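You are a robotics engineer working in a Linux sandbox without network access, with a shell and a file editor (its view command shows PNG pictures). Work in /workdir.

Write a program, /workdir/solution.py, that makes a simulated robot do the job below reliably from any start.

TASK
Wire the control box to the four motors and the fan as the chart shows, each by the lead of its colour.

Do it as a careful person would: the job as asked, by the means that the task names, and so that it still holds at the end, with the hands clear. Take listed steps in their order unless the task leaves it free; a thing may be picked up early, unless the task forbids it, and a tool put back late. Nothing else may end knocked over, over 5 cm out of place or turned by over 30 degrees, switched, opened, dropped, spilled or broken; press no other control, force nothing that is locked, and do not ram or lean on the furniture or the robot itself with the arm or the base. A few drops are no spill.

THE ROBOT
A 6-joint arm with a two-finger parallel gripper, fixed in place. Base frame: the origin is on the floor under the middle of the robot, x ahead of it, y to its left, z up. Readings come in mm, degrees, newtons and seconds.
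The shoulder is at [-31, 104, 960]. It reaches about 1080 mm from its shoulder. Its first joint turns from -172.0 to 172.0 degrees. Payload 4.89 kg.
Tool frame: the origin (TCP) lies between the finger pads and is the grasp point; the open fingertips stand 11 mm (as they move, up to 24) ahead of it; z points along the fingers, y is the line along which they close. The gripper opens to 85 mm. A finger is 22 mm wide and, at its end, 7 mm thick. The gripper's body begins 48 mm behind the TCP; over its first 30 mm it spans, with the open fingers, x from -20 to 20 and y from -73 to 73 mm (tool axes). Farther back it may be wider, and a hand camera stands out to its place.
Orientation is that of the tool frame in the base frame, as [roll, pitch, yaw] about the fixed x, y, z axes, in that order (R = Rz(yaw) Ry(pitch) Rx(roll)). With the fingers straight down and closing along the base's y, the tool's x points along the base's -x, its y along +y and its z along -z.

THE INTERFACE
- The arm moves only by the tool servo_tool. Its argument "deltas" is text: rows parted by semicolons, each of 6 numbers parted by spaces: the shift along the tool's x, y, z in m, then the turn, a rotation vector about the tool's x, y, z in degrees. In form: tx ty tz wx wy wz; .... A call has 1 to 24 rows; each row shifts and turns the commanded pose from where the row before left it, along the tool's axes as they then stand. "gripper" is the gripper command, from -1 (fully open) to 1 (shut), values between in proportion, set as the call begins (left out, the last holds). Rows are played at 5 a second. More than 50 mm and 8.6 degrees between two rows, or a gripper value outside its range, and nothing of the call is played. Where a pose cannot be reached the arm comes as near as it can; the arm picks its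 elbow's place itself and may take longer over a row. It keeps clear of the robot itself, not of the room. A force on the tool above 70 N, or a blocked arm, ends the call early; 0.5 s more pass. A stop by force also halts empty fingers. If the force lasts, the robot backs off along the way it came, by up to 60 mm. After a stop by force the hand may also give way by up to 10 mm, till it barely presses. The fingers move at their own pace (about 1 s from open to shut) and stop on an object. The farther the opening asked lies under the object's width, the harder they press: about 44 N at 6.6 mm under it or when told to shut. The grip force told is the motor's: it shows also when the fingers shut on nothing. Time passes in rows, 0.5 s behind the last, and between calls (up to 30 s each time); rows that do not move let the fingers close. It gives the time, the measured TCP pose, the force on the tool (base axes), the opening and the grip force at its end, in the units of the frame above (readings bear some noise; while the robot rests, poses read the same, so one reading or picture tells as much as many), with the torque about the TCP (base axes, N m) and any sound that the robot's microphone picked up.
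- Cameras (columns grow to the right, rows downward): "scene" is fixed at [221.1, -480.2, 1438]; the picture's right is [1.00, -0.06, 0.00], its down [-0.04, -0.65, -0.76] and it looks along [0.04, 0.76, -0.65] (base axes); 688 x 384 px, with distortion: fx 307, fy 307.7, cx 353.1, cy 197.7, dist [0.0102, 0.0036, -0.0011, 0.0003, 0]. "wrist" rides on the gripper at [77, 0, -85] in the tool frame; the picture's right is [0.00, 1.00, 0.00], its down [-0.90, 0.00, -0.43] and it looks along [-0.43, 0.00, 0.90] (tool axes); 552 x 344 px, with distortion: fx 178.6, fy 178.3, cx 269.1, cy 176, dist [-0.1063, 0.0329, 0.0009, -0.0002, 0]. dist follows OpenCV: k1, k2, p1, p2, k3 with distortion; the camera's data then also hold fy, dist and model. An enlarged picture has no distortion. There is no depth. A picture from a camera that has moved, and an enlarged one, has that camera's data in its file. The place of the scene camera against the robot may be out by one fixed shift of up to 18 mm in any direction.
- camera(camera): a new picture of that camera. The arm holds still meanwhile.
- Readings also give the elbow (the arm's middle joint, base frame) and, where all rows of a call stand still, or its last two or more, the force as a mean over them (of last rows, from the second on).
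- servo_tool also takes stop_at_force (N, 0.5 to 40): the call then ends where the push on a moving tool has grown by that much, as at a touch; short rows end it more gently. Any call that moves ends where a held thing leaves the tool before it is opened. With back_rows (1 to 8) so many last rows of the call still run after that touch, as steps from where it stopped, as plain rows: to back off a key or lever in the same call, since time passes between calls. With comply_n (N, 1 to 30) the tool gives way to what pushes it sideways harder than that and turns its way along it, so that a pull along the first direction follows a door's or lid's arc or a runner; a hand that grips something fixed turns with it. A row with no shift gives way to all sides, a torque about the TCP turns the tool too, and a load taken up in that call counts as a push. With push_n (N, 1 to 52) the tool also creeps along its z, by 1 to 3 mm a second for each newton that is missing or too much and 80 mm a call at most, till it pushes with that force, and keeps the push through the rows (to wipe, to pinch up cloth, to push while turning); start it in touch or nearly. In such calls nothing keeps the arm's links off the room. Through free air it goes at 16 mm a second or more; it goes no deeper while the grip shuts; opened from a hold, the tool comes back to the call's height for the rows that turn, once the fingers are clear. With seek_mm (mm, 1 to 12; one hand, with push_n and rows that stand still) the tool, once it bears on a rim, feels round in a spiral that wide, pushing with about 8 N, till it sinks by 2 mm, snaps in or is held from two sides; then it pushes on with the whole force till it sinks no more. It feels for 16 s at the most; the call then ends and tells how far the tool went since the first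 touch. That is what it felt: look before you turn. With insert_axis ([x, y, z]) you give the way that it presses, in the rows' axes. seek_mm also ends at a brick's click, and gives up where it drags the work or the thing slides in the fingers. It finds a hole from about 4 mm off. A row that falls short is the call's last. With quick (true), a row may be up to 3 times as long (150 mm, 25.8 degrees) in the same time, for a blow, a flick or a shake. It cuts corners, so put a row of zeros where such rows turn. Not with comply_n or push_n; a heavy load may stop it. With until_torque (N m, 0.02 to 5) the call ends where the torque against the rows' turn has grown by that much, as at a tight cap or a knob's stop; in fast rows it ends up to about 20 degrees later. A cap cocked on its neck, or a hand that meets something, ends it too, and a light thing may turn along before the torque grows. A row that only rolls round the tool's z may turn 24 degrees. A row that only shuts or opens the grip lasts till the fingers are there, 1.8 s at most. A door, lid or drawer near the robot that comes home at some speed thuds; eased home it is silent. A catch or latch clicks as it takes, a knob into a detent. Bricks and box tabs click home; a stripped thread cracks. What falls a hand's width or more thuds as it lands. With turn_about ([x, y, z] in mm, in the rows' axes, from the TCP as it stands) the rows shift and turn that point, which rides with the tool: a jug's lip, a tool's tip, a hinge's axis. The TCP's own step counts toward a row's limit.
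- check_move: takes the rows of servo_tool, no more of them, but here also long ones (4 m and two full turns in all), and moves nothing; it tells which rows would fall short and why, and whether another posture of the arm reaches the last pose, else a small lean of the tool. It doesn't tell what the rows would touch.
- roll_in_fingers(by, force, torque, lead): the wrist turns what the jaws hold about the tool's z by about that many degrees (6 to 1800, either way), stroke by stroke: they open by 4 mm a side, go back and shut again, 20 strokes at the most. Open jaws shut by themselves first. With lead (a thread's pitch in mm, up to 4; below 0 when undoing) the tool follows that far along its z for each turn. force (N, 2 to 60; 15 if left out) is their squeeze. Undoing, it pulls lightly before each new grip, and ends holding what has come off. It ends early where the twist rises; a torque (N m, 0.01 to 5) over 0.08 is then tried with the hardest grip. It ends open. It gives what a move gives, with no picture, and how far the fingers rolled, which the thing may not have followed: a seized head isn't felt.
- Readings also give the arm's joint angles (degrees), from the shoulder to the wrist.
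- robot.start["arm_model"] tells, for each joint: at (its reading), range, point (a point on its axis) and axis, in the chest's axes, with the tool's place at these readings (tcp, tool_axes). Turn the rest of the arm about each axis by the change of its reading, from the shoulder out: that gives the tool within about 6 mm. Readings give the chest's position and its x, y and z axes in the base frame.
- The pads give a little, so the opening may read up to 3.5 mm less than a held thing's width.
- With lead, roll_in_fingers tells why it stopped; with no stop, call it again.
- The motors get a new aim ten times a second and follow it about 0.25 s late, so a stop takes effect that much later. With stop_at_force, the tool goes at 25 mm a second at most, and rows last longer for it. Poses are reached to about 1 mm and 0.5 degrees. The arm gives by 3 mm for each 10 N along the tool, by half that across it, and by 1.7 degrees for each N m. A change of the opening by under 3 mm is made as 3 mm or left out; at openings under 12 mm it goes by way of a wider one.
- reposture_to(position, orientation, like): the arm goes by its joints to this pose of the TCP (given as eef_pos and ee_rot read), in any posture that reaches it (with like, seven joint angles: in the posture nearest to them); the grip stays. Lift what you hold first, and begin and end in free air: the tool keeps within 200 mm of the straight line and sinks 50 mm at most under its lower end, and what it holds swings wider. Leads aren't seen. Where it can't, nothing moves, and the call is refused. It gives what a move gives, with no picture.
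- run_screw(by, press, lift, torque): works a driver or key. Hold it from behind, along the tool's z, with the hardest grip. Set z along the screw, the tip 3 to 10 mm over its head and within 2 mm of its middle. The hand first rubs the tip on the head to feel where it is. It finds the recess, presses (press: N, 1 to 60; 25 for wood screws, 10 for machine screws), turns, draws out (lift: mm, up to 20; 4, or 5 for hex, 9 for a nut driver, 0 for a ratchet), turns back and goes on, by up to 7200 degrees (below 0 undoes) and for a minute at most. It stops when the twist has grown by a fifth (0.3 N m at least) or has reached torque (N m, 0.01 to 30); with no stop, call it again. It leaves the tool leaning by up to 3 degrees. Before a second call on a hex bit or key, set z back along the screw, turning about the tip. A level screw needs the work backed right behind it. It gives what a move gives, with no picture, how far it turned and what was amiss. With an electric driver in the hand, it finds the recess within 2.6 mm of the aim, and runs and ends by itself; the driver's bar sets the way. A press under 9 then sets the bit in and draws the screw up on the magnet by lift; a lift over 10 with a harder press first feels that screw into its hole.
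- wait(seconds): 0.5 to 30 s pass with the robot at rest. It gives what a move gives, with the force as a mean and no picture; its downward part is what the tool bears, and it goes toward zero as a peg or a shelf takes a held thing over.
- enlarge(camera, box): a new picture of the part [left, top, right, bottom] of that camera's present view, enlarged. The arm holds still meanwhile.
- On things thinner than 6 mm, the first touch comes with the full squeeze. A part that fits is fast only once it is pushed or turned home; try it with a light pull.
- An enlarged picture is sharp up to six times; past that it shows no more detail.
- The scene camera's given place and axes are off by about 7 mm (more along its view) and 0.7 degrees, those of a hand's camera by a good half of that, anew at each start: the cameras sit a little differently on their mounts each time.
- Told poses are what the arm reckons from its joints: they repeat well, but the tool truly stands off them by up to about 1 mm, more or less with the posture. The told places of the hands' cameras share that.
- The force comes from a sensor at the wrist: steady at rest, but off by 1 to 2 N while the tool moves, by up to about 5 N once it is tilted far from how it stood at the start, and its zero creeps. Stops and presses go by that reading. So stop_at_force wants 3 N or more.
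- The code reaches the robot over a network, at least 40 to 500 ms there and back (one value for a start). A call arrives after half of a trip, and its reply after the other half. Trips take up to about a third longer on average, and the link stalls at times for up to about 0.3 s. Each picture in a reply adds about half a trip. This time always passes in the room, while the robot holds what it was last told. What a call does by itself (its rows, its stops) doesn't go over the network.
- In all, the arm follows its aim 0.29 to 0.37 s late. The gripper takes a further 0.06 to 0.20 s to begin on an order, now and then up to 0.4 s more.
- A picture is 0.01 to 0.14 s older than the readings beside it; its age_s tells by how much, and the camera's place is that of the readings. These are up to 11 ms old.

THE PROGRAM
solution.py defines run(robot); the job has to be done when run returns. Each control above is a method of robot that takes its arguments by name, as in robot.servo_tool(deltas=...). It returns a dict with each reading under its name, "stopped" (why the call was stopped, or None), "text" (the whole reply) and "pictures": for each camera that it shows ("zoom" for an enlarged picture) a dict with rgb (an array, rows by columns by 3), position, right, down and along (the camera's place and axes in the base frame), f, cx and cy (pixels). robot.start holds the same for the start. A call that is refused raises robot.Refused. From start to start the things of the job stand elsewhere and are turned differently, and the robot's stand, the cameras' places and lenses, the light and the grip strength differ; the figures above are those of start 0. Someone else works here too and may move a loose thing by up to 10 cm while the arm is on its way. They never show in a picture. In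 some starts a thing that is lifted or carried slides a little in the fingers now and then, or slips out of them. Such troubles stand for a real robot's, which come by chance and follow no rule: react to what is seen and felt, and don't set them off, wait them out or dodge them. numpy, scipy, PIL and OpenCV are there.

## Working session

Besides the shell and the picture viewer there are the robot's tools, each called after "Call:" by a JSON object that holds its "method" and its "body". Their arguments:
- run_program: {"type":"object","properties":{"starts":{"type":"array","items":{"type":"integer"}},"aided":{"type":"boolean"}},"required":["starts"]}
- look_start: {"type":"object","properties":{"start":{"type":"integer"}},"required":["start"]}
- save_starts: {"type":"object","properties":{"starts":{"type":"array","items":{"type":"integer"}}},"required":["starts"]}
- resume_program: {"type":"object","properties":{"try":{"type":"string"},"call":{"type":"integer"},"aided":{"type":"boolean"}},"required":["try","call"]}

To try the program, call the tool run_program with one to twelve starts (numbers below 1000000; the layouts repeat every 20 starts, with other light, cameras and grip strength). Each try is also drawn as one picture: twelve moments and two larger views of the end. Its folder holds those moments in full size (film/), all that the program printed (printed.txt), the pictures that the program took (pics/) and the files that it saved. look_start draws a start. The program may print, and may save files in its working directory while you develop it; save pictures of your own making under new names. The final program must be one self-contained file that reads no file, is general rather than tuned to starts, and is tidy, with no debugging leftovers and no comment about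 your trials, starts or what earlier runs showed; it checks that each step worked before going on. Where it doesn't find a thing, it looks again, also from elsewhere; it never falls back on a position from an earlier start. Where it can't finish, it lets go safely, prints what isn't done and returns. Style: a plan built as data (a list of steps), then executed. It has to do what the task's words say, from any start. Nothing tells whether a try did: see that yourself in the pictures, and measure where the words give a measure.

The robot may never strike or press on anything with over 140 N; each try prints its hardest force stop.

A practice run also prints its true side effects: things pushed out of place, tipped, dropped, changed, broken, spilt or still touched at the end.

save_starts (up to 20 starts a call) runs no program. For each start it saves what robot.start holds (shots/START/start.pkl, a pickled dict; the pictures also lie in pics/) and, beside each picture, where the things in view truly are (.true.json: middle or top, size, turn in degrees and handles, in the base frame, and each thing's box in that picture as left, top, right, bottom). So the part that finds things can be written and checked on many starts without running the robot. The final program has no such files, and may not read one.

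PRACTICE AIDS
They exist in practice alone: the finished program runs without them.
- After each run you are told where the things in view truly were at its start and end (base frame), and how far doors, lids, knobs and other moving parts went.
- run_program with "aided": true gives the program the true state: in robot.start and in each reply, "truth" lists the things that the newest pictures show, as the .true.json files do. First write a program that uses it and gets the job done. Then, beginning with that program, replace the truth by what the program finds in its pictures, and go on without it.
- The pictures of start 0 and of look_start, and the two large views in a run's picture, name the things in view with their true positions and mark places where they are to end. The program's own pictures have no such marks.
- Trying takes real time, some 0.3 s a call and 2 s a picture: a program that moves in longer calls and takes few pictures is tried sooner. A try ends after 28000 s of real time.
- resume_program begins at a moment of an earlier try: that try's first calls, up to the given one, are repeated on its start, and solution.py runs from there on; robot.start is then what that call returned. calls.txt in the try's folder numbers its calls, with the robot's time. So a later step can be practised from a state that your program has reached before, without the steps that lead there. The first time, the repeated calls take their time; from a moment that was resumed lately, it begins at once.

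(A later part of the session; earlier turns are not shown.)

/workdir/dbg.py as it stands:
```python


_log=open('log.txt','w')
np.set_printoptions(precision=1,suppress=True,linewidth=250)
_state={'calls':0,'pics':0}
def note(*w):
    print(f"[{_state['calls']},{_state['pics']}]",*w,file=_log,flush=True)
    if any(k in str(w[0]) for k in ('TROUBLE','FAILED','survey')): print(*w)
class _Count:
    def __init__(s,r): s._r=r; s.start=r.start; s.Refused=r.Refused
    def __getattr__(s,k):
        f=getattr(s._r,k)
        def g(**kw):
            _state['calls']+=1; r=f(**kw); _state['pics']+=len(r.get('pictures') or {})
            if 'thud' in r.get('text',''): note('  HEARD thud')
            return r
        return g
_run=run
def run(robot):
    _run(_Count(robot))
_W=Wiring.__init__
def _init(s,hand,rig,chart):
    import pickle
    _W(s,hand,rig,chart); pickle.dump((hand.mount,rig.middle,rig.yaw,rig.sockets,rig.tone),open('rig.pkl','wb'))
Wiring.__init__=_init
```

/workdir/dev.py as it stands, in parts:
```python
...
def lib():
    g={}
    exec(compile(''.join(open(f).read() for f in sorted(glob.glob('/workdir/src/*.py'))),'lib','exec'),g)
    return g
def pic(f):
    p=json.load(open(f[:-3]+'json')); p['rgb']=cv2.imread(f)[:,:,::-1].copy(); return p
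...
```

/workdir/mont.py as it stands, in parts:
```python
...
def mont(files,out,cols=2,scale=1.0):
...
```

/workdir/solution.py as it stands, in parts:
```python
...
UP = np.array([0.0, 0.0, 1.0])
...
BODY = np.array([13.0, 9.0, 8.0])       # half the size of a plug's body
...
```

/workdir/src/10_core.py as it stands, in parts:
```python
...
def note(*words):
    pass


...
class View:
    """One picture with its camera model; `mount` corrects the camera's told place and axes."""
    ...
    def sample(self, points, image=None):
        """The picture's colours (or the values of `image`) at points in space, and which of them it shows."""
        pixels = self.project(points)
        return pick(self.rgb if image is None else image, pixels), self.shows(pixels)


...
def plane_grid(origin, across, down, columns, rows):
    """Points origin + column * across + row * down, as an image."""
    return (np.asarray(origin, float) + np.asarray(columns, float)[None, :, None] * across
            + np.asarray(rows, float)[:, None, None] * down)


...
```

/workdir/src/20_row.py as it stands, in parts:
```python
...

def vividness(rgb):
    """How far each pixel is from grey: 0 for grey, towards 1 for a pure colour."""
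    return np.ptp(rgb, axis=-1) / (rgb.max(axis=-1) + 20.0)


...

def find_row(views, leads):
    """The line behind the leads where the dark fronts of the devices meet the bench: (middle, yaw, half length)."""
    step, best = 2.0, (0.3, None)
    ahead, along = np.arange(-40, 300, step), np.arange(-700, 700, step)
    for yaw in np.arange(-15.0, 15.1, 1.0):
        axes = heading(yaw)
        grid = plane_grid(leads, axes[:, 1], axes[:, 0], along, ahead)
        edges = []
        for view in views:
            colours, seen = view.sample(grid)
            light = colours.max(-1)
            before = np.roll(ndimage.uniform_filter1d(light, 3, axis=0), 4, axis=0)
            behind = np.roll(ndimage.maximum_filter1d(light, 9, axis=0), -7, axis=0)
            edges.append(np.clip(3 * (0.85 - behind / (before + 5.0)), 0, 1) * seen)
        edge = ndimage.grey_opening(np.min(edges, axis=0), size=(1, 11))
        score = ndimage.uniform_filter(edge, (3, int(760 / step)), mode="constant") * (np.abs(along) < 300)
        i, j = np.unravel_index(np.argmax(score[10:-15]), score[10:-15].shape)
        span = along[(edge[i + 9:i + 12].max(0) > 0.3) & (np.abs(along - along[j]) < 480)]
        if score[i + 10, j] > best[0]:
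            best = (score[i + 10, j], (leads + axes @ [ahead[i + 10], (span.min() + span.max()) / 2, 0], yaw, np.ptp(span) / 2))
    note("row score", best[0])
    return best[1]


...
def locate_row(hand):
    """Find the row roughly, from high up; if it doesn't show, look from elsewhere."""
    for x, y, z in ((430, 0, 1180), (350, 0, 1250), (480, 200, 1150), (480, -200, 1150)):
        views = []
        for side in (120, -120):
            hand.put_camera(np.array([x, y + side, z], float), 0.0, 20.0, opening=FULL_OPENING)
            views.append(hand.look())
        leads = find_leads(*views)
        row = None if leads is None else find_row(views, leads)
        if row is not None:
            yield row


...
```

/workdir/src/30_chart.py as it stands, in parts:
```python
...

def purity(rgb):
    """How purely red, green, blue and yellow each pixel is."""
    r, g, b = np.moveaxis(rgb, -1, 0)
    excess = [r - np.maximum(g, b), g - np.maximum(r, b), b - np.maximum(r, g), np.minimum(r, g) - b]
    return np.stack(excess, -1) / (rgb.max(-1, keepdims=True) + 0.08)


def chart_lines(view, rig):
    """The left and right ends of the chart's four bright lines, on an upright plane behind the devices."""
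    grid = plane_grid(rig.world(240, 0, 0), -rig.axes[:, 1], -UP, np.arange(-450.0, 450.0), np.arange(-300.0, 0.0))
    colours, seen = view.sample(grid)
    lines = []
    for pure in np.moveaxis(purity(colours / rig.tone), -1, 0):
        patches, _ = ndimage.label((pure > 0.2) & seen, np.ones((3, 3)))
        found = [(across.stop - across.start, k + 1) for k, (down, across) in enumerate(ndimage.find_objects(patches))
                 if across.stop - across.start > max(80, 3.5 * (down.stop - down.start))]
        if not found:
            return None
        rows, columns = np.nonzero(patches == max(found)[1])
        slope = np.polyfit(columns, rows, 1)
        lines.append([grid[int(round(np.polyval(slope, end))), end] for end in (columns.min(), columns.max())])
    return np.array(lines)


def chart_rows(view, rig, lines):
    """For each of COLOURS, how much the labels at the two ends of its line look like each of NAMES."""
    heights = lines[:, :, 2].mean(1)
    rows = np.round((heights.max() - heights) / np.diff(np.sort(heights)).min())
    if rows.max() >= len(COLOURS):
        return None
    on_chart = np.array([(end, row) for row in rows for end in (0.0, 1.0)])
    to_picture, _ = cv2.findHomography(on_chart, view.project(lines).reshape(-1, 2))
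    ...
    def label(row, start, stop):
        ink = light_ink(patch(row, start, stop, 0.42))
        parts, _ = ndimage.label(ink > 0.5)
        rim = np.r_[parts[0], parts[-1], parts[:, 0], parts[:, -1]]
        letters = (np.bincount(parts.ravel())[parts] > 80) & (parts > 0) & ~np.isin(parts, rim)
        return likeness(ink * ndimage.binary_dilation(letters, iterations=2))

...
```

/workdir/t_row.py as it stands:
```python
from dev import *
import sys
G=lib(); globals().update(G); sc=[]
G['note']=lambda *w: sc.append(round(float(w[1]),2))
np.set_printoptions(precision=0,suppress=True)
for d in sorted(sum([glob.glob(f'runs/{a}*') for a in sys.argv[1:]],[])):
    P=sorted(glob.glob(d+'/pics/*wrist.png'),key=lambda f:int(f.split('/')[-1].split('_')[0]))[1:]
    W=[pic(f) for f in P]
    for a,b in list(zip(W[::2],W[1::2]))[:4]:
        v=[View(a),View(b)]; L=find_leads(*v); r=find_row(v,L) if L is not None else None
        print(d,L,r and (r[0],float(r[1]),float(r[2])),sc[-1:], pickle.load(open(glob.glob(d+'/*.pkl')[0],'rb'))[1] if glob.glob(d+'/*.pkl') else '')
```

```bash
cd /workdir && cat src/60_job.py
```

```text
# ---------------------------------------------------------------- the job

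class Hindered(Trouble):
    """Something at the plug is in the way of the fingers."""


@dataclass(frozen=True)
class Step:
    """Put a plug of this colour into this socket."""
    colour: str
    socket: tuple

    def __str__(self):
        return f"{self.colour} lead into the {self.socket[1]} socket of the {self.socket[0]}"


class Wiring:
    """Handles the plugs, and knows which steps are done."""

    def __init__(self, hand, rig, chart):
        self.hand, self.rig, self.chart = hand, rig, chart
        self.done = set()

    # ---- looking

    def sweep(self, stations=(300, 0, -300), back=270):
        """Pictures of the bench before the row, from above."""
        hand, rig, sights = self.hand, self.rig, []
        height, width = hand.lens["rgb"].shape[:2]
        for left in sorted(stations, reverse=rig.local(hand.position)[1] > 0):
            hand.put_camera(rig.world(-back, left, 330), rig.yaw, LEAN, opening=FULL_OPENING)
            sights.append(Sight(hand.look([0.2 * width, 0, 0.776 * width, 0.576 * height]), rig))
        return sights

    def inspect(self, spot):
        """Pictures of a spot from above and from two sides."""
        sights = []
        for place, lean in (((10, 0, 245), -10), ((-125, 110, 205), 17), ((-125, -110, 205), 17)):
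            self.hand.put_camera(spot + self.rig.axes @ place, self.rig.yaw, lean, rest=2)
            sights.append(Sight(self.hand.look_at(spot, 210), self.rig))
        return sights

    def free_plug(self, step):
        """The loose plug for a step, and the clutter round it. Of two, it is the one on the socket's side."""
        rig = self.rig
        other = next(key for key in self.chart[step.colour] if key != step.socket)
        loose = 1 if Step(step.colour, other) in self.done else 2
        side = rig.sockets[step.socket] - rig.sockets[other]
        for stations, back in (((300, 0, -300), 270), ((450, 150, -150, -450), 220), ((400, 130, -130, -400), 330)):
            spots = spot_plugs(self.sweep(stations, back), rig, step.colour)
            for spot in sorted(spots[:loose], key=lambda place: -place @ side) + spots[loose:loose + 1]:
                sights = self.inspect(spot)
                plug = find_plug(sights, rig, step.colour, spot)
                note("  spot", rig.local(spot), plug and (rig.local(plug.centre), round(plug.yaw), round(np.degrees(plug.axes[2, 0]))))
                if plug is not None:
                    return plug, clutter_round(sights, rig, step.colour, plug, [s.socket for s in self.done])
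        raise Trouble("no loose plug of that colour in sight")

    def look_down_at(self, colour, plug):
        """A last look before the fingers go down: the plug as it now lies."""
        sight = Sight(self.hand.look_at(plug.centre, 130), self.rig)
        seen, agreeing = fit_plug([(sight.view, sight.maps[colour])], plug, (9, 9, 0.05, 0.1, 0.1, 20))
        note("  hover", plug.local(seen.centre), round(wrap(seen.yaw - plug.yaw), 1), agreeing)
        if agreeing < 16 or np.linalg.norm(seen.centre - plug.centre) > 3.5:
            raise Trouble("the plug is no longer where it was")
        return seen

    def look_in_fingers(self, colour, expected):
        """Where the held plug sits, from where it should, in its own axes; and the picture."""
        position, axes = self.hand.measured()
        axes = axes @ tool_axes(0.0, LEAN).T
        nominal = Plug(position + axes @ HOLD, axes)
        sight = Sight(self.hand.look_at(nominal.centre, 96), self.rig)
        seen, covered = plug_in_fingers(sight, colour, nominal.moved(np.r_[expected, 0, 0, 0]))
        note("  in fingers", seen and nominal.local(seen.centre), round(covered, 2), self.hand.width)
        if covered > 0.16:
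            raise Hindered("another lead lies over the plug")
        if seen is None:
            raise Trouble("the plug doesn't sit right in the fingers")
        return nominal.local(seen.centre), sight.view

    # ---- single moves

    def hover(self, grasp):
        position, axes = grasp.pose
        self.hand.follow_readings()
        guard = {"stop_at_force": GENTLE} if self.rig.local(position)[0] > -75 else {}
        self.hand.move([(position + 125 * UP, axes)], opening=grasp.opening, rest=0)
        if self.hand.move([(position + 60 * UP, axes)], rest=2, **guard):
            raise Hindered("the hand met something over the plug")
        self.hand.settle(position + 60 * UP, axes)

    def close_on(self, grasp):
        """Go down gently and shut the fingers."""
        hand = self.hand
        position, axes = grasp.pose
        for _ in range(2):
            stopped = hand.move([(position, axes)], step=15, stop_at_force=GENTLE)
            if not stopped or hand.position[2] < position[2] + 2:
                break
            note("  descent stopped", hand.position - position, hand.force)
        else:
            raise Hindered("the fingers met something on the way down")
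        hand.move(rest=3, opening=0)

    def let_go(self, opening=PLUG_OPENING + 3):
        """Open the fingers where they are and rise out of the leads."""
        hand = self.hand
        hand.move(rest=2, opening=opening)
        rise = 150 - self.rig.local(hand.position)[2]
        if rise > 0:
            if hand.shift(min(rise, 60) * UP, step=20, stop_at_force=GENTLE):
                note("  caught on the way up", hand.force)
                hand.move(rest=3, opening=opening + 12)
            hand.shift((150 - self.rig.local(hand.position)[2]) * UP)

    def lay_down(self, grasp):
        """Take the held plug back to where it lay."""
        hand, rig = self.hand, self.rig
        position, axes = grasp.pose
        if hand.width > 8:
            back = min(-36 - rig.local(hand.position)[0], 0) * rig.axes[:, 0]
            lifted = hand.position + back
            lifted[2] = position[2] + 52
            if hand.position[2] > position[2] + 10:
                hand.move([(hand.position + back, hand.axes), (lifted, hand.axes), (position + 52 * UP, axes)],
                          step=22, stop_at_force=GENTLE + 4)
            hand.shift((position[2] + 1 - hand.position[2]) * UP, step=15, stop_at_force=5)

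    def tow(self, colour, plug, clutter, tried):
        """Draw a plug along the bench to where it can be taken."""
        hand = self.hand
        grasp = towing_grasp(self.rig, plug, clutter, tried)
        goal = towing_goal(self.rig, plug, grasp, clutter)
        note("  tow", plug.local(grasp.frame.centre), round(wrap(grasp.frame.yaw - plug.yaw)), grasp.opening, clutter.at_fingers(grasp), clutter.between_fingers(grasp), "by", goal.frame.centre - grasp.frame.centre, round(wrap(goal.frame.yaw - grasp.frame.yaw)))
        tried.append(grasp.frame.centre)
        try:
            self.hover(grasp)
            self.close_on(grasp)
            note("  tow width", hand.width)
            if hand.width > 1:
                position, axes = goal.pose
                stopped = hand.move([(hand.position + 1.5 * UP, hand.axes), (position + 1.5 * UP, axes)], step=12, stop_at_force=GENTLE)
                note("  towed", stopped and stopped[:18], hand.force)
        finally:
            self.let_go(grasp.opening + 3)

    def push(self, home, axes):
        """Push the held plug in, by small steps, until it is at its stop. Returns how far it is from `home`, and if it clicked."""
        hand, ahead = self.hand, self.rig.axes[:, 0]
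        slack, clicked, log = hand.force @ ahead, False, []
        for depth in (-4.0, 0.0, 3.0, 5.5, 8.0, 10.0, 12.0, 14.0):
            stopped = hand.move([(home + depth * ahead, axes)], step=3, rest=2)
            pressure = slack - hand.force @ ahead
            log.append(f"{(hand.measured()[0] - home) @ ahead:.1f}/{pressure:.0f}{'*' if hand.heard else ''}")
            if stopped or clicked or pressure > 35:
                break
            clicked = "snap" in hand.heard or "click" in hand.heard
        clicked = clicked or "snap" in hand.heard
        reached = hand.measured()[0]
        note("  push", *log, reached - home)
        hand.move([(reached - 0.5 * ahead, axes)], step=5, rest=2)
        return (reached - home) @ ahead, clicked

    # ---- one plug

    def take(self, colour, plug):
        """Grip a plug on the bench. Returns the grasp, where the plug sits in it, and where it seems to."""
        hand = self.hand
        self.hover(Grasp(plug))
        grasp = Grasp(self.look_down_at(colour, plug))
        self.close_on(grasp)
        note("  width", hand.width)
        if hand.width < 2 * BODY[2] - 2:
            raise Trouble("the fingers missed the plug")
        if abs(hand.width - 2 * BODY[1]) > 1.0:
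            raise Hindered("the fingers hold more than the plug")
        sits = grasp.frame.axes.T @ (grasp.pose[0] - hand.measured()[0]) * (1, 0, 1)
        return grasp, sits, self.look_in_fingers(colour, sits)[0]

    def carry(self, position, axes):
        """Take the held plug over the other leads and down to just before a socket."""
        hand, rig = self.hand, self.rig
        above = position + rig.axes @ [-8, 0, 26]
        lifted = np.r_[hand.position[:2], above[2]]
        clear = lifted + min(-60 - rig.local(lifted)[0], 0) * rig.axes[:, 0]
        way = [(lifted, hand.axes), (clear, hand.axes), (above, axes)]
        stopped = hand.move(way, step=22, stop_at_force=GENTLE)
        if stopped and hand.width > 8:
            note("  carry stopped", rig.local(hand.position), hand.force, stopped[:60])
            stopped = hand.move([(hand.position + 25 * UP, hand.axes), (above, axes)], step=22, stop_at_force=5)
        stopped = stopped or hand.move([(position, axes)], step=15, rest=2, stop_at_force=GENTLE)
        note("  carried", stopped and stopped[:60], hand.force, hand.width)
        if hand.width < 8:
            raise Trouble("the plug slipped out of the fingers")
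        if stopped:
            raise Hindered("the lead is caught")

    def insert(self, step, sits, seemed):
        """Line the held plug up with the socket by sight and push it in. Returns whether it clicked."""
        hand, rig = self.hand, self.rig
        ahead, left = rig.axes.T[:2]
        axes, socket = tool_axes(rig.yaw, LEAN), rig.sockets[step.socket]
        seat = socket - BODY[0] * ahead - rig.axes @ HOLD
        before = (TIP + 6) * ahead
        self.carry(seat - rig.axes @ sits - before, axes)
        seems = seemed
        for nudge in (0.0, 0.0, 1.3, -1.3):
            seems, view = self.look_in_fingers(step.colour, seems)
            slide = (seems - seemed) * (1, 0, 1)
            slide *= np.linalg.norm(slide) > 1.5
            if np.abs(sits + slide).max() > 7:
                raise Trouble("the plug has slid in the fingers")
            aside = socket_aside(view, rig, socket) - seems[1]
            home = seat - rig.axes @ (sits + slide) + aside * left + nudge * UP
            hand.follow_readings()
            hand.move([(home - before, axes)], rest=2)
            hand.settle(home - before, axes)
            note("  aim", slide, round(aside, 1), hand.measured()[0] - home + before)
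            short, clicked = self.push(home, axes)
            if clicked or short > -4.5:
                return clicked
            hand.move([(home - before, axes)], step=8, rest=2)
        raise Trouble("the plug doesn't go in")

    def plug_in(self, step):
        """Do one step; a plug that is hard to get at is first drawn into the open."""
        hindered, tried, reason = False, [], "the plug stays hard to get at"
        for _ in range(6):
            plug, clutter = self.free_plug(step)
            note("  clutter", clutter.at_plug(plug), Grasp(plug).possible(self.rig))
            grasp = None
            try:
                if hindered or clutter.at_plug(plug) > 6 or not Grasp(plug).possible(self.rig):
                    hindered = False
                    self.tow(step.colour, plug, clutter, tried)
                    continue
                grasp, sits, seemed = self.take(step.colour, plug)
                clicked = self.insert(step, sits, seemed)
            except Trouble as trouble:
                note("  TROUBLE", trouble)
                hindered, reason = isinstance(trouble, Hindered), str(trouble)
                if grasp is not None:
                    self.lay_down(grasp)
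                self.let_go()
                continue
            self.let_go()
            self.done.add(step)
            if not clicked:
                self.check(step)
            return
        raise Trouble(reason)

    def seated_plug(self, step):
        """The plug in a step's socket as seen from above, or None."""
        hand, rig = self.hand, self.rig
        seat = Plug(rig.sockets[step.socket] - BODY[0] * rig.axes[:, 0], rig.axes)
        hand.put_camera(seat.centre + rig.axes @ [-45, 0, 170], rig.yaw, 12, rest=2, opening=FULL_OPENING)
        sight = Sight(hand.look_at(seat.centre, 110), rig)
        maps = [(sight.view, sight.maps[step.colour])]
        plug, agreeing = max((fit_plug(maps, seat.moved(np.r_[-out, np.zeros(5)]), (9, 2, 0.2, 0.5, 0.5, 4)) for out in (0.0, 5.0)),
                             key=lambda fit: fit[1])
        note("  seat", step, seat.local(plug.centre), agreeing)
        return plug if agreeing >= 14 else None

    def check(self, step):
        """See that a plug is in its socket, and press it home if it stands out."""
        hand, rig = self.hand, self.rig
        for _ in range(3):
            plug = self.seated_plug(step)
            if plug is None:
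                break
            out = -BODY[0] - rig.local(plug.centre)[0]
            if out < 1.2:
                return
            grasp = Grasp(Plug(rig.sockets[step.socket] - (BODY[0] + out) * rig.axes[:, 0], rig.axes))
            try:
                self.hover(grasp)
                self.close_on(grasp)
                start = hand.measured()[0]
                short, _ = self.push(start + out * rig.axes[:, 0], hand.axes)
            finally:
                self.let_go()
            if out + short < 0.6 and out < 2.5:
                return
        self.done.discard(step)
        raise Trouble("the plug isn't home")


def cable_line(a, b):
    """How a cable lies, seen from above, that leaves two plugs at (ahead, left) straight backwards."""
    t = np.linspace(0, 1, 60)[:, None]
    line = (3 - 2 * t) * t ** 2 * (np.asarray(b) - a) + a - (BODY[0] + TIP, 0)
    bends = (line - depth * 3 * t * (1 - t) * (1, 0) for depth in np.arange(0.0, 400.0, 5.0))
    return next(bent for bent in bends if np.linalg.norm(np.diff(bent, axis=0), axis=1).sum() > CABLE_LENGTH)


def hindrance(line, place):
    """How much a cable that hangs along this line would hinder taking a plug at this place."""
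    gap = np.hypot(np.maximum(np.abs(line[:, 0] - place[0]) - 12, 0), line[:, 1] - place[1]).min()
    outline = np.vstack([(0, line[0, 1]), line, (0, line[-1, 1])]).astype(np.float32)
    enclosed = cv2.pointPolygonTest(outline, tuple(map(float, place)), False) > 0
    return np.clip((42 - gap) / 18, 0, 2) + 0.3 * enclosed


def make_plan(wiring, steps):
    """The steps in the order in which cables that are plugged in get least in the way of the loose plugs."""
    rig, sights = wiring.rig, wiring.sweep()
    seats, lying, partner = {}, {}, {}
    for colour, sockets in wiring.chart.items():
        ends = sorted((Step(colour, key) for key in sockets), key=lambda step: rig.local(rig.sockets[step.socket])[1])
        partner.update(zip(ends, ends[::-1]))
        seats.update({step: np.array([-BODY[0], rig.local(rig.sockets[step.socket])[1]]) for step in ends})
        loose = [step for step in ends if step not in wiring.done]
        spots = [rig.local(spot)[:2] for spot in spot_plugs(sights, rig, colour)[:len(loose)]]
        lying.update({step: seats[step] - (100, 0) for step in loose})
        lying.update(zip(loose, sorted(spots, key=lambda spot: spot[1])))
    note("lying", {s.colour[:3] + s.socket[0][0]: v for s, v in lying.items()})

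    @functools.cache
    def in_way(first, both, step):
        return hindrance(cable_line(seats[first], (seats if both else lying)[partner[first]]), lying[step])

    def cost(step, done):
        other = partner[step]
        total = sum(in_way(end, True, step) / 2 if partner[end] in done else in_way(end, False, step) + 0.2
                    for end in done if end != other)
        if other not in done:
            spread = (seats[step] - lying[other])[1] * np.sign((seats[step] - seats[other])[1])
            total += np.clip((70 - spread) / 40, 0, 3) + np.linalg.norm(seats[step] - lying[step]) / 400
        return total

    @functools.cache
    def best(done):
        options = [(cost(step, done) + best(done | {step})[0], [step] + best(done | {step})[1])
                   for step in steps if step not in done]
        return min(options, key=lambda option: option[0], default=(0.0, []))

    note("plan", round(best(frozenset(wiring.done))[0], 2), [s.colour[:3] + s.socket[0][0] for s in best(frozenset(wiring.done))[1]])
    return best(frozenset(wiring.done))[1]


def execute(wiring):
    """Plan, do the plan's steps up to a finished lead, and plan the rest anew; then check every plug.

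    What is still open after that is tried again. Returns the steps that aren't done, with the reasons.
    """
    steps = [Step(colour, socket) for colour, sockets in wiring.chart.items() for socket in sockets]
    reasons = {}

    def attempt(action, step):
        try:
            action(step)
        except Trouble as trouble:
            note("  FAILED", trouble)
            reasons[step] = trouble

    for _ in range(3):
        waiting = [step for step in steps if step not in wiring.done]
        while waiting:
            for step in make_plan(wiring, waiting):
                note(step)
                attempt(wiring.plug_in, step)
                waiting.remove(step)
                if all(other.colour != step.colour for other in waiting):
                    break
        for step in steps:
            if step in wiring.done:
                attempt(wiring.check, step)
        if len(wiring.done) == len(steps):
            break
    return {step: reasons[step] for step in steps if step not in wiring.done}


def find_rig(hand):
    for row in locate_row(hand):
        try:
            return survey_row(hand, *row)
        except Trouble as trouble:
            note("survey", trouble)
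            hand.shift(150 * UP)
    raise Trouble("the control box and the motors weren't found")


def run(robot):
    hand = Hand(robot)
    try:
        rig = find_rig(hand)
        wiring = Wiring(hand, rig, read_chart(hand, rig))
    except Trouble as trouble:
        print(f"Nothing is wired: {trouble}.")
        return
    note(rig.middle, rig.yaw, hand.mount, wiring.chart)
    undone = execute(wiring)
    wiring.sweep()
    hand.put_camera(rig.world(-300, 0, 380), rig.yaw, LEAN, opening=FULL_OPENING)
    for step, reason in undone.items():
        print(f"Not done: {step} ({reason}).")
```

```bash
cd /workdir && ls runs | tail -40; cat dev.py; cat exp2.py; cat mont.py; python t_row.py 010 011 014 2>&1 | tail -40
```

```text
002_start0
003_start0
004_start0
005_start0
006_start0
007_start0
008_start11
008_start17
008_start9
009_start0
009_start17
009_start9
010_start11
010_start17
011_start10
011_start14
011_start18
011_start3
011_start8
012_start14
013_start14
014_start20
014_start28
015_start20
import glob,json,cv2,numpy as np,os,pickle
def lib():
    g={}
    exec(compile(''.join(open(f).read() for f in sorted(glob.glob('/workdir/src/*.py'))),'lib','exec'),g)
    return g
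def pic(f):
    p=json.load(open(f[:-3]+'json')); p['rgb']=cv2.imread(f)[:,:,::-1].copy(); return p
def pics(d): return [pic(f) for f in sorted(glob.glob(d+'/pics/*.png'))]
def run(robot):
    np.set_printoptions(precision=1,suppress=True)
    robot.start.setdefault('pictures',{}).setdefault('wrist',None)
    h=Hand(robot); p0=h.position.copy(); R=h.axes; print(p0,h.force,h.width)
    def go(d):
        h.move([(p0+d,R)],rest=3,step=4); print(d,(h.measured()[0]-p0),h.force,h.width)
    h.look([200,120,340,207])
    for d in ([0,0,1.5],[-3,0,1.5],[-8,0,1.5],[-8,0,3],[-14,0,3],[-14,0,5],[-20,0,5],[-20,0,8],[-30,0,8]): go(np.array(d,float))
    h.look([200,120,340,207])
import sys, cv2, numpy as np
def mont(files,out,cols=2,scale=1.0):
    ims=[cv2.imread(f) if isinstance(f,str) else f for f in files]
    ims=[cv2.resize(i,None,fx=scale,fy=scale,interpolation=cv2.INTER_CUBIC if scale>1 else cv2.INTER_AREA) for i in ims]
    h=max(i.shape[0] for i in ims);w=max(i.shape[1] for i in ims)
    rows=(len(ims)+cols-1)//cols
    M=np.zeros((rows*h,cols*w,3),np.uint8)
    for k,i in enumerate(ims):
        M[k//cols*h:k//cols*h+i.shape[0],k%cols*w:k%cols*w+i.shape[1]]=i
        if isinstance(files[k],str): cv2.putText(M,files[k].split('/')[-1][:-4],(k%cols*w+3,k//cols*h+14),0,0.45,(0,0,255),1)
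    cv2.imwrite(out,M)
if __name__=='__main__':
    mont(sys.argv[4:],sys.argv[1],int(sys.argv[2]),float(sys.argv[3]))
runs/010_start11 [782. 209. 744.] None [0.3] 
runs/010_start17 [ 732. -139.  744.] (array([ 851., -110.,  744.]), 1.0, 343.0) [0.57] 
runs/011_start10 [837. 203. 740.] None [0.3] [760. -54. 776.]
runs/011_start14 [711.  12. 752.] (array([861., -52., 752.]), 0.0, 344.0) [0.61] [860. -56. 777.]
runs/011_start18 [772. 175. 740.] (array([754., -57., 740.]), 0.0, 344.0) [0.53] [761. -55. 776.]
runs/011_start3 [707. 112. 740.] (array([807.,  46., 740.]), 0.0, 346.0) [0.58] [810.  46. 776.]
runs/011_start8 [753. 137. 752.] (array([849.,  99., 752.]), 0.0, 344.0) [0.57] [860.  95. 777.]
runs/011_start8 None None [0.57] [860.  95. 777.]
runs/014_start20 [736. 223. 748.] None [0.3] [709.  45. 776.]
runs/014_start28 [761. 129. 744.] (array([849.,  96., 744.]), 1.0, 341.0) [0.46] 
runs/014_start28 [763. 126. 740.] (array([853.,  96., 740.]), 1.0, 343.0) [0.47] 
runs/014_start28 [766.  89. 744.] (array([856.,  94., 744.]), 1.0, 346.0) [0.45] 
runs/014_start28 [758. 149. 740.] (array([851.,  97., 740.]), 1.0, 343.0) [0.5] 
```

View /workdir/start0/pics/000_scene.png

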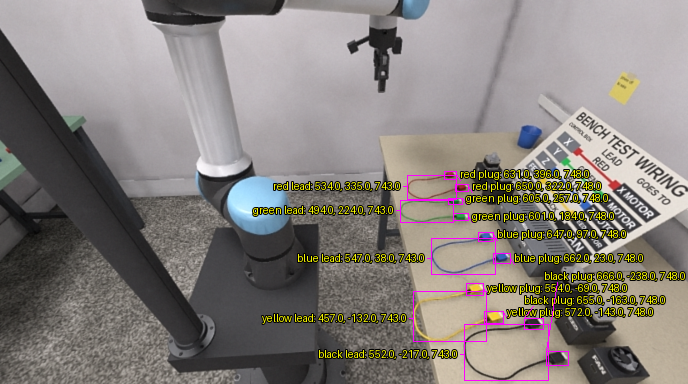

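```bash
cd /workdir && cat > t_leads.py <<'E'
from dev import *
from mont import mont
import sys
G=lib(); globals().update(G)
ims=[]
for d in sys.argv[1:]:
    d='runs/'+d
    P=sorted(glob.glob(d+'/pics/*wrist.png'),key=lambda f:int(f.split('/')[-1].split('_')[0]))[1:3]
    l,r=[View(pic(f)) for f in P]
    grid = plane_grid([0, 0, 744], np.array([0, -1.0, 0]), np.array([-1.0, 0, 0]), np.arange(-600, 600, 2), np.arange(-1200, -300, 2))
    (a, sa), (b, sb) = l.sample(grid), r.sample(grid)
    both=sa&sb
    A, B = (np.clip(vividness(v) - 0.3, 0, None)[...,None] * (v - v.mean(-1, keepdims=True)) for v in (a, b))
    sh=np.sqrt(np.maximum((A*B).sum(-1),0))*both
    ims+=[a[...,::-1].astype(np.uint8),b[...,::-1].astype(np.uint8),cv2.cvtColor(np.clip(sh*20,0,255).astype(np.uint8),cv2.COLOR_GRAY2BGR)]
mont(ims,'pics/v1.png',3,0.8)
E
python t_leads.py 010_start11 011_start10 014_start20
```

```text
(no output)
```

View /workdir/pics/v1.png

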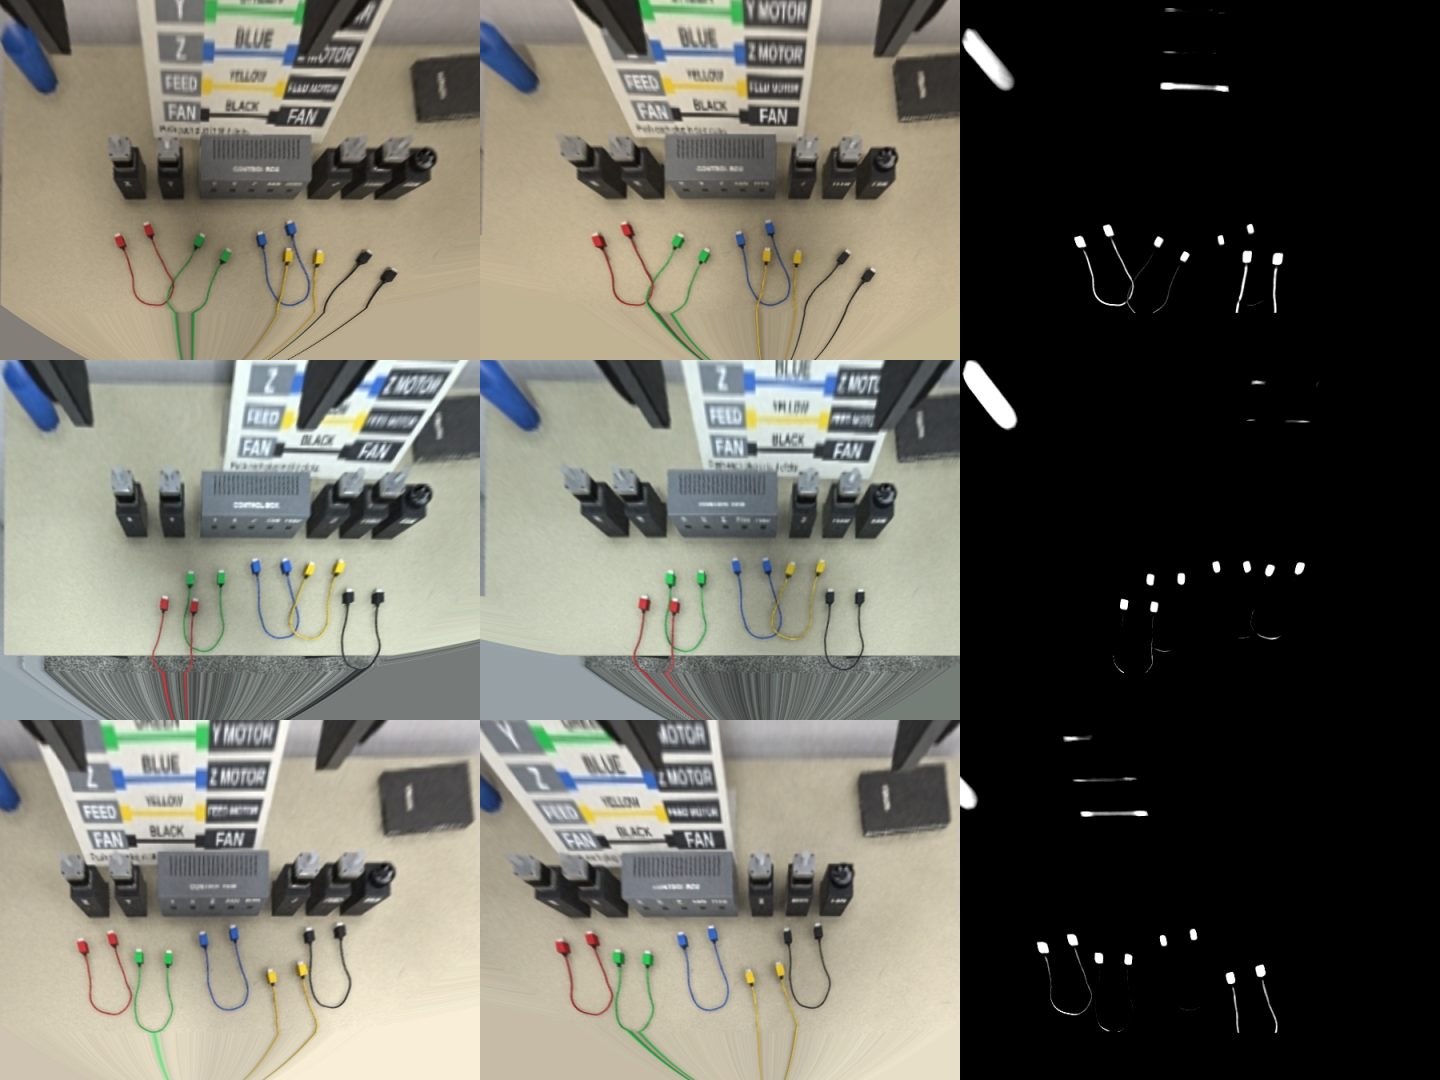

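```bash
cd /workdir && python - <<'E'
import re
s=open('src/20_row.py').read()
a=s.index('def vividness'); b=s.index('def find_row')
new='''def purity(rgb):
    """How purely red, green, blue and yellow each pixel is; white is about 1."""
    r, g, b = np.moveaxis(rgb, -1, 0)
    excess = [r - np.maximum(g, b), g - np.maximum(r, b), b - np.maximum(r, g), np.minimum(r, g) - b]
    return np.stack(excess, -1) / (rgb.max(-1, keepdims=True) + 0.08)


def small_patches(mask):
    """The patches of a mask that are between 3 and 11 cells across."""
    patches, _ = ndimage.label(ndimage.binary_opening(mask, np.ones((3, 3))))
    sizes = [max(part.stop - part.start for part in box) for box in ndimage.find_objects(patches)]
    return np.r_[False, np.less(sizes, 12)][patches]


def find_leads(views):
    """The bench under the middle of the coloured plugs: at their level the pictures of them agree."""
    images = [purity(view.rgb / np.median(view.rgb, axis=(0, 1))).astype(np.float32) for view in views]
    best = (0.4, None)
    for z in np.arange(500.0, 900.0, 4.0):
        grid = plane_grid([0, 0, z], np.array([0, 1.0, 0]), np.array([1.0, 0, 0]),
                          np.arange(-600, 600, 4), np.arange(300, 1100, 4))
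        (a, seen_a), (b, seen_b) = (view.sample(grid, image) for view, image in zip(views, images))
        a, b = (np.array([small_patches(seen_a & seen_b & (pure > 0.2)) for pure in np.moveaxis(v, -1, 0)]) for v in (a, b))
        agreement = np.sum(a & b) / (np.sum(a | b) + 30)
        if agreement > best[0]:
            best = (agreement, np.median(grid[(a & b).any(0)], axis=0) - BODY[2] * UP)
    note("leads", best[0])
    return best[1]


'''
s=s[:a]+new+s[b:]
s=s.replace("leads = find_leads(*views)","leads = find_leads(views)")
open('src/20_row.py','w').write(s)
c=open('src/30_chart.py').read()
a=c.index('def purity'); b=c.index('def chart_lines')
open('src/30_chart.py','w').write(c[:a]+c[b:])
t=open('t_row.py').read().replace('find_leads(*v)','find_leads(v)').replace('sc[-1:]','sc[-2:]')
open('t_row.py','w').write(t)
E
time python t_row.py 010 011 014 2>&1 | tail -40
```

```text
runs/010_start11 [592. -44. 740.] (array([704., -53., 740.]), 0.0, 347.0) [0.69, 0.58] 
runs/010_start17 [ 752. -112.  736.] (array([ 860., -112.,  736.]), 1.0, 348.0) [0.72, 0.58] 
runs/011_start10 [664. -32. 736.] (array([762., -55., 736.]), 0.0, 345.0) [0.72, 0.47] [760. -54. 776.]
runs/011_start14 [724. 118. 748.] (array([864., -52., 748.]), 0.0, 346.0) [0.71, 0.62] [860. -56. 777.]
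runs/011_start18 [644.  28. 736.] (array([758., -60., 736.]), 1.0, 348.0) [0.62, 0.55] [761. -55. 776.]
runs/011_start3 [728. 188. 736.] (array([812.,  46., 736.]), 0.0, 348.0) [0.62, 0.58] [810.  46. 776.]
runs/011_start8 [764. 208. 748.] (array([852.,  99., 748.]), 0.0, 345.0) [0.7, 0.58] [860.  95. 777.]
runs/011_start8 None None [0.58, 0.4] [860.  95. 777.]
runs/014_start20 [616. 172. 744.] (array([710.,  37., 744.]), 1.0, 347.0) [0.71, 0.52] [709.  45. 776.]
runs/014_start28 [764. 212. 740.] (array([854.,  98., 740.]), 1.0, 344.0) [0.6, 0.47] 
runs/014_start28 [764. 208. 736.] (array([856.,  97., 736.]), 1.0, 345.0) [0.57, 0.48] 
runs/014_start28 [768. 158. 740.] (array([859.,  93., 740.]), 1.0, 347.0) [0.55, 0.45] 
runs/014_start28 [760. 216. 736.] (array([854., 100., 736.]), 1.0, 344.0) [0.63, 0.5] 
real	0m27.088s
user	0m26.988s
sys	0m0.652s
```

```bash
cd /workdir && cat src/*.py dbg.py > solution.py && python -c "import ast;ast.parse(open('solution.py').read())"
```

```text
(no output)
```

Call:
{"method": "run_program", "body": {"starts": [21,22,23,24,25,26]}}

```text
start 21: the program ran to its end; ended at 734 s after 414 calls; force stops 0; side effects: none; picture: runs/016_start21/film.png
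truly, at the start (base frame, mm): red lead middle [650.0, 432.0, 743.0]; red plug middle [764.0, 412.0, 748.0], turned -119.0 degrees; red plug middle [727.0, 346.0, 748.0], turned -119.0 degrees; green lead middle [545.0, 176.0, 743.0]; green plug middle [655.0, 213.0, 748.0], turned -90.0 degrees; green plug middle [654.0, 137.0, 748.0], turned -90.0 degrees; blue lead middle [644.0, 61.0, 743.0]; blue plug middle [759.0, 78.0, 748.0], turned -101.0 degrees; blue plug middle [745.0, 4.0, 748.0], turned -101.0 degrees; yellow lead middle [621.0, -191.0, 743.0]; yellow plug middle [689.0, -98.0, 748.0], turned -54.0 degrees; yellow plug middle [733.0, -160.0, 748.0], turned -56.0 degrees; black lead middle [612.0, -310.0, 743.0]; black plug middle [689.0, -220.0, 748.0], turned -56.0 degrees; black plug middle [723.0, -289.0, 748.0], turned -65.0 degrees
truly, at the end (base frame, mm): red lead middle [701.0, 242.0, 760.0]; red plug middle [797.0, 360.0, 776.0], turned -90.0 degrees; red plug middle [797.0, 124.0, 776.0], turned -90.0 degrees; green lead middle [689.0, 217.0, 755.0]; green plug middle [797.0, 265.0, 775.0], turned -90.0 degrees; green plug middle [796.0, 169.0, 775.0], turned -90.0 degrees; blue lead middle [694.0, -9.0, 757.0]; blue plug middle [797.0, 80.0, 776.0], turned -89.0 degrees; blue plug middle [797.0, -100.0, 776.0], turned -90.0 degrees; yellow lead middle [694.0, -93.0, 756.0]; yellow plug middle [797.0, -8.0, 776.0], turned -90.0 degrees; yellow plug middle [797.0, -184.0, 776.0], turned -91.0 degrees; black lead middle [722.0, -116.0, 766.0]; black plug middle [797.0, 36.0, 776.0], turned -90.0 degrees; black plug middle [797.0, -270.0, 776.0], turned -90.0 degrees

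start 22: the program ran to its end; ended at 721 s after 435 calls; force stops 0; side effects: none; picture: runs/016_start22/film.png
truly, at the start (base frame, mm): red lead middle [573.0, 366.0, 743.0]; red plug middle [677.0, 418.0, 748.0], turned -82.0 degrees; red plug middle [687.0, 343.0, 748.0], turned -82.0 degrees; green lead middle [611.0, 209.0, 743.0]; green plug middle [725.0, 228.0, 748.0], turned -100.0 degrees; green plug middle [712.0, 153.0, 748.0], turned -100.0 degrees; blue lead middle [650.0, 57.0, 743.0]; blue plug middle [766.0, 58.0, 748.0], turned -108.0 degrees; blue plug middle [742.0, -14.0, 748.0], turned -108.0 degrees; yellow lead middle [598.0, -169.0, 744.0]; yellow plug middle [680.0, -86.0, 748.0], turned -67.0 degrees; yellow plug middle [712.0, -155.0, 748.0], turned -66.0 degrees; black lead middle [596.0, -222.0, 744.0]; black plug middle [713.0, -230.0, 748.0], turned -113.0 degrees; black plug middle [681.0, -298.0, 748.0], turned -111.0 degrees
truly, at the end (base frame, mm): red lead middle [701.0, 242.0, 760.0]; red plug middle [797.0, 360.0, 776.0], turned -90.0 degrees; red plug middle [797.0, 124.0, 776.0], turned -90.0 degrees; green lead middle [690.0, 218.0, 755.0]; green plug middle [797.0, 265.0, 776.0], turned -90.0 degrees; green plug middle [796.0, 168.0, 775.0], turned -90.0 degrees; blue lead middle [694.0, -10.0, 756.0]; blue plug middle [797.0, 80.0, 776.0], turned -90.0 degrees; blue plug middle [797.0, -100.0, 776.0], turned -90.0 degrees; yellow lead middle [694.0, -97.0, 757.0]; yellow plug middle [797.0, -8.0, 776.0], turned -90.0 degrees; yellow plug middle [797.0, -185.0, 776.0], turned -90.0 degrees; black lead middle [722.0, -116.0, 764.0]; black plug middle [797.0, 36.0, 776.0], turned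 -89.0 degrees; black plug middle [797.0, -270.0, 776.0], turned -90.0 degrees

start 23: the program ran to its end; ended at 600 s after 393 calls; force stops 0; side effects: none; picture: runs/016_start23/film.png
truly, at the start (base frame, mm): red lead middle [562.0, 280.0, 744.0]; red plug middle [678.0, 291.0, 748.0], turned -104.0 degrees; red plug middle [660.0, 217.0, 748.0], turned -104.0 degrees; green lead middle [649.0, 228.0, 743.0]; green plug middle [761.0, 259.0, 748.0], turned -94.0 degrees; green plug middle [756.0, 183.0, 748.0], turned -94.0 degrees; blue lead middle [610.0, 88.0, 743.0]; blue plug middle [726.0, 94.0, 748.0], turned -106.0 degrees; blue plug middle [705.0, 21.0, 748.0], turned -106.0 degrees; yellow lead middle [614.0, -105.0, 743.0]; yellow plug middle [717.0, -51.0, 748.0], turned -81.0 degrees; yellow plug middle [728.0, -126.0, 748.0], turned -81.0 degrees; black lead middle [632.0, -282.0, 743.0]; black plug middle [723.0, -210.0, 748.0], turned -70.0 degrees; black plug middle [748.0, -281.0, 748.0], turned -70.0 degrees
truly, at the end (base frame, mm): red lead middle [701.0, 242.0, 761.0]; red plug middle [797.0, 360.0, 776.0], turned -89.0 degrees; red plug middle [797.0, 124.0, 776.0], turned -91.0 degrees; green lead middle [690.0, 222.0, 756.0]; green plug middle [797.0, 265.0, 776.0], turned -90.0 degrees; green plug middle [797.0, 168.0, 776.0], turned -90.0 degrees; blue lead middle [694.0, -10.0, 756.0]; blue plug middle [797.0, 80.0, 775.0], turned -90.0 degrees; blue plug middle [797.0, -100.0, 776.0], turned -90.0 degrees; yellow lead middle [694.0, -97.0, 756.0]; yellow plug middle [797.0, -8.0, 776.0], turned -89.0 degrees; yellow plug middle [797.0, -185.0, 776.0], turned -90.0 degrees; black lead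 middle [722.0, -117.0, 766.0]; black plug middle [797.0, 36.0, 776.0], turned -90.0 degrees; black plug middle [797.0, -270.0, 776.0], turned -91.0 degrees

start 24: the program ran to its end; ended at 642 s after 394 calls; force stops 0; side effects: none; picture: runs/016_start24/film.png
truly, at the start (base frame, mm): red lead middle [596.0, 277.0, 743.0]; red plug middle [702.0, 324.0, 748.0], turned -85.0 degrees; red plug middle [708.0, 249.0, 748.0], turned -85.0 degrees; green lead middle [535.0, 151.0, 744.0]; green plug middle [644.0, 187.0, 748.0], turned -90.0 degrees; green plug middle [646.0, 111.0, 748.0], turned -91.0 degrees; blue lead middle [603.0, 95.0, 743.0]; blue plug middle [706.0, 148.0, 748.0], turned -82.0 degrees; blue plug middle [717.0, 73.0, 748.0], turned -82.0 degrees; yellow lead middle [540.0, -237.0, 743.0]; yellow plug middle [612.0, -146.0, 748.0], turned -58.0 degrees; yellow plug middle [653.0, -210.0, 748.0], turned -58.0 degrees; black lead middle [541.0, -382.0, 743.0]; black plug middle [624.0, -300.0, 748.0], turned -65.0 degrees; black plug middle [656.0, -369.0, 748.0], turned -65.0 degrees
truly, at the end (base frame, mm): red lead middle [651.0, 193.0, 760.0]; red plug middle [747.0, 310.0, 776.0], turned -90.0 degrees; red plug middle [747.0, 74.0, 776.0], turned -90.0 degrees; green lead middle [639.0, 168.0, 756.0]; green plug middle [747.0, 215.0, 776.0], turned -90.0 degrees; green plug middle [747.0, 118.0, 775.0], turned -90.0 degrees; blue lead middle [644.0, -58.0, 757.0]; blue plug middle [747.0, 30.0, 776.0], turned -90.0 degrees; blue plug middle [747.0, -150.0, 776.0], turned -90.0 degrees; yellow lead middle [644.0, -145.0, 756.0]; yellow plug middle [747.0, -58.0, 776.0], turned -90.0 degrees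; yellow plug middle [747.0, -235.0, 776.0], turned -90.0 degrees; black lead middle [672.0, -166.0, 766.0]; black plug middle [747.0, -14.0, 776.0], turned -90.0 degrees; black plug middle [747.0, -320.0, 776.0], turned -90.0 degrees

start 25: the program ran to its end; ended at 682 s after 392 calls; force stops 0; side effects: none; picture: runs/016_start25/film.png
truly, at the start (base frame, mm): red lead middle [604.0, 270.0, 740.0]; red plug middle [689.0, 350.0, 748.0], turned -66.0 degrees; red plug middle [720.0, 280.0, 748.0], turned -66.0 degrees; green lead middle [707.0, 208.0, 743.0]; green plug middle [815.0, 249.0, 748.0], turned -88.0 degrees; green plug middle [817.0, 173.0, 748.0], turned -88.0 degrees; blue lead middle [720.0, 84.0, 743.0]; blue plug middle [827.0, 129.0, 748.0], turned -86.0 degrees; blue plug middle [832.0, 53.0, 748.0], turned -86.0 degrees; yellow lead middle [663.0, -11.0, 743.0]; yellow plug middle [770.0, 34.0, 748.0], turned -86.0 degrees; yellow plug middle [775.0, -42.0, 748.0], turned -86.0 degrees; black lead middle [616.0, -204.0, 741.0]; black plug middle [727.0, -170.0, 748.0], turned -92.0 degrees; black plug middle [724.0, -246.0, 748.0], turned -92.0 degrees
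truly, at the end (base frame, mm): red lead middle [801.0, 292.0, 761.0]; red plug middle [897.0, 411.0, 776.0], turned -90.0 degrees; red plug middle [897.0, 175.0, 776.0], turned -90.0 degrees; green lead middle [790.0, 267.0, 756.0]; green plug middle [897.0, 316.0, 776.0], turned -90.0 degrees; green plug middle [897.0, 219.0, 776.0], turned -90.0 degrees; blue lead middle [794.0, 40.0, 757.0]; blue plug middle [897.0, 130.0, 776.0], turned -90.0 degrees; blue plug middle [897.0, -50.0, 776.0], turned -90.0 degrees; yellow lead middle [794.0, -46.0, 756.0]; yellow plug middle [897.0, 42.0, 776.0], turned -89.0 degrees; yellow plug middle [897.0, -135.0, 776.0], turned -90.0 degrees; black lead middle [822.0, -66.0, 766.0]; black plug middle [897.0, 86.0, 776.0], turned -89.0 degrees; black plug middle [897.0, -220.0, 776.0], turned -90.0 degrees

start 26: the program ran to its end; ended at 879 s after 597 calls; force stops 0; side effects: none; picture: runs/016_start26/film.png
truly, at the start (base frame, mm): red lead middle [590.0, 521.0, 743.0]; red plug middle [704.0, 502.0, 748.0], turned -119.0 degrees; red plug middle [668.0, 435.0, 748.0], turned -119.0 degrees; green lead middle [506.0, 165.0, 743.0]; green plug middle [616.0, 200.0, 748.0], turned -92.0 degrees; green plug middle [614.0, 124.0, 748.0], turned -92.0 degrees; blue lead middle [577.0, 145.0, 744.0]; blue plug middle [695.0, 148.0, 748.0], turned -111.0 degrees; blue plug middle [668.0, 77.0, 748.0], turned -111.0 degrees; yellow lead middle [571.0, -68.0, 743.0]; yellow plug middle [687.0, -67.0, 748.0], turned -109.0 degrees; yellow plug middle [663.0, -139.0, 748.0], turned -109.0 degrees; black lead middle [503.0, -181.0, 743.0]; black plug middle [618.0, -193.0, 748.0], turned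 -115.0 degrees; black plug middle [586.0, -262.0, 748.0], turned -115.0 degrees
truly, at the end (base frame, mm): red lead middle [651.0, 292.0, 759.0]; red plug middle [747.0, 410.0, 776.0], turned -90.0 degrees; red plug middle [747.0, 175.0, 776.0], turned -91.0 degrees; green lead middle [646.0, 244.0, 754.0]; green plug middle [747.0, 315.0, 776.0], turned -90.0 degrees; green plug middle [747.0, 218.0, 776.0], turned -90.0 degrees; blue lead middle [639.0, 68.0, 753.0]; blue plug middle [706.0, 222.0, 749.0], turned -60.0 degrees; blue plug middle [747.0, -50.0, 776.0], turned -90.0 degrees; yellow lead middle [644.0, -47.0, 755.0]; yellow plug middle [747.0, 42.0, 776.0], turned -90.0 degrees; yellow plug middle [747.0, -135.0, 776.0], turned -90.0 degrees; black lead middle [671.0, -67.0, 765.0]; black plug middle [746.0, 86.0, 775.0], turned -89.0 degrees; black plug middle [747.0, -220.0, 776.0], turned -90.0 degrees
  FAILED no loose plug of that colour in sight
  FAILED no loose plug of that colour in sight
  FAILED no loose plug of that colour in sight
Not done: blue lead into the Z socket of the box (no loose plug of that colour in sight).
```

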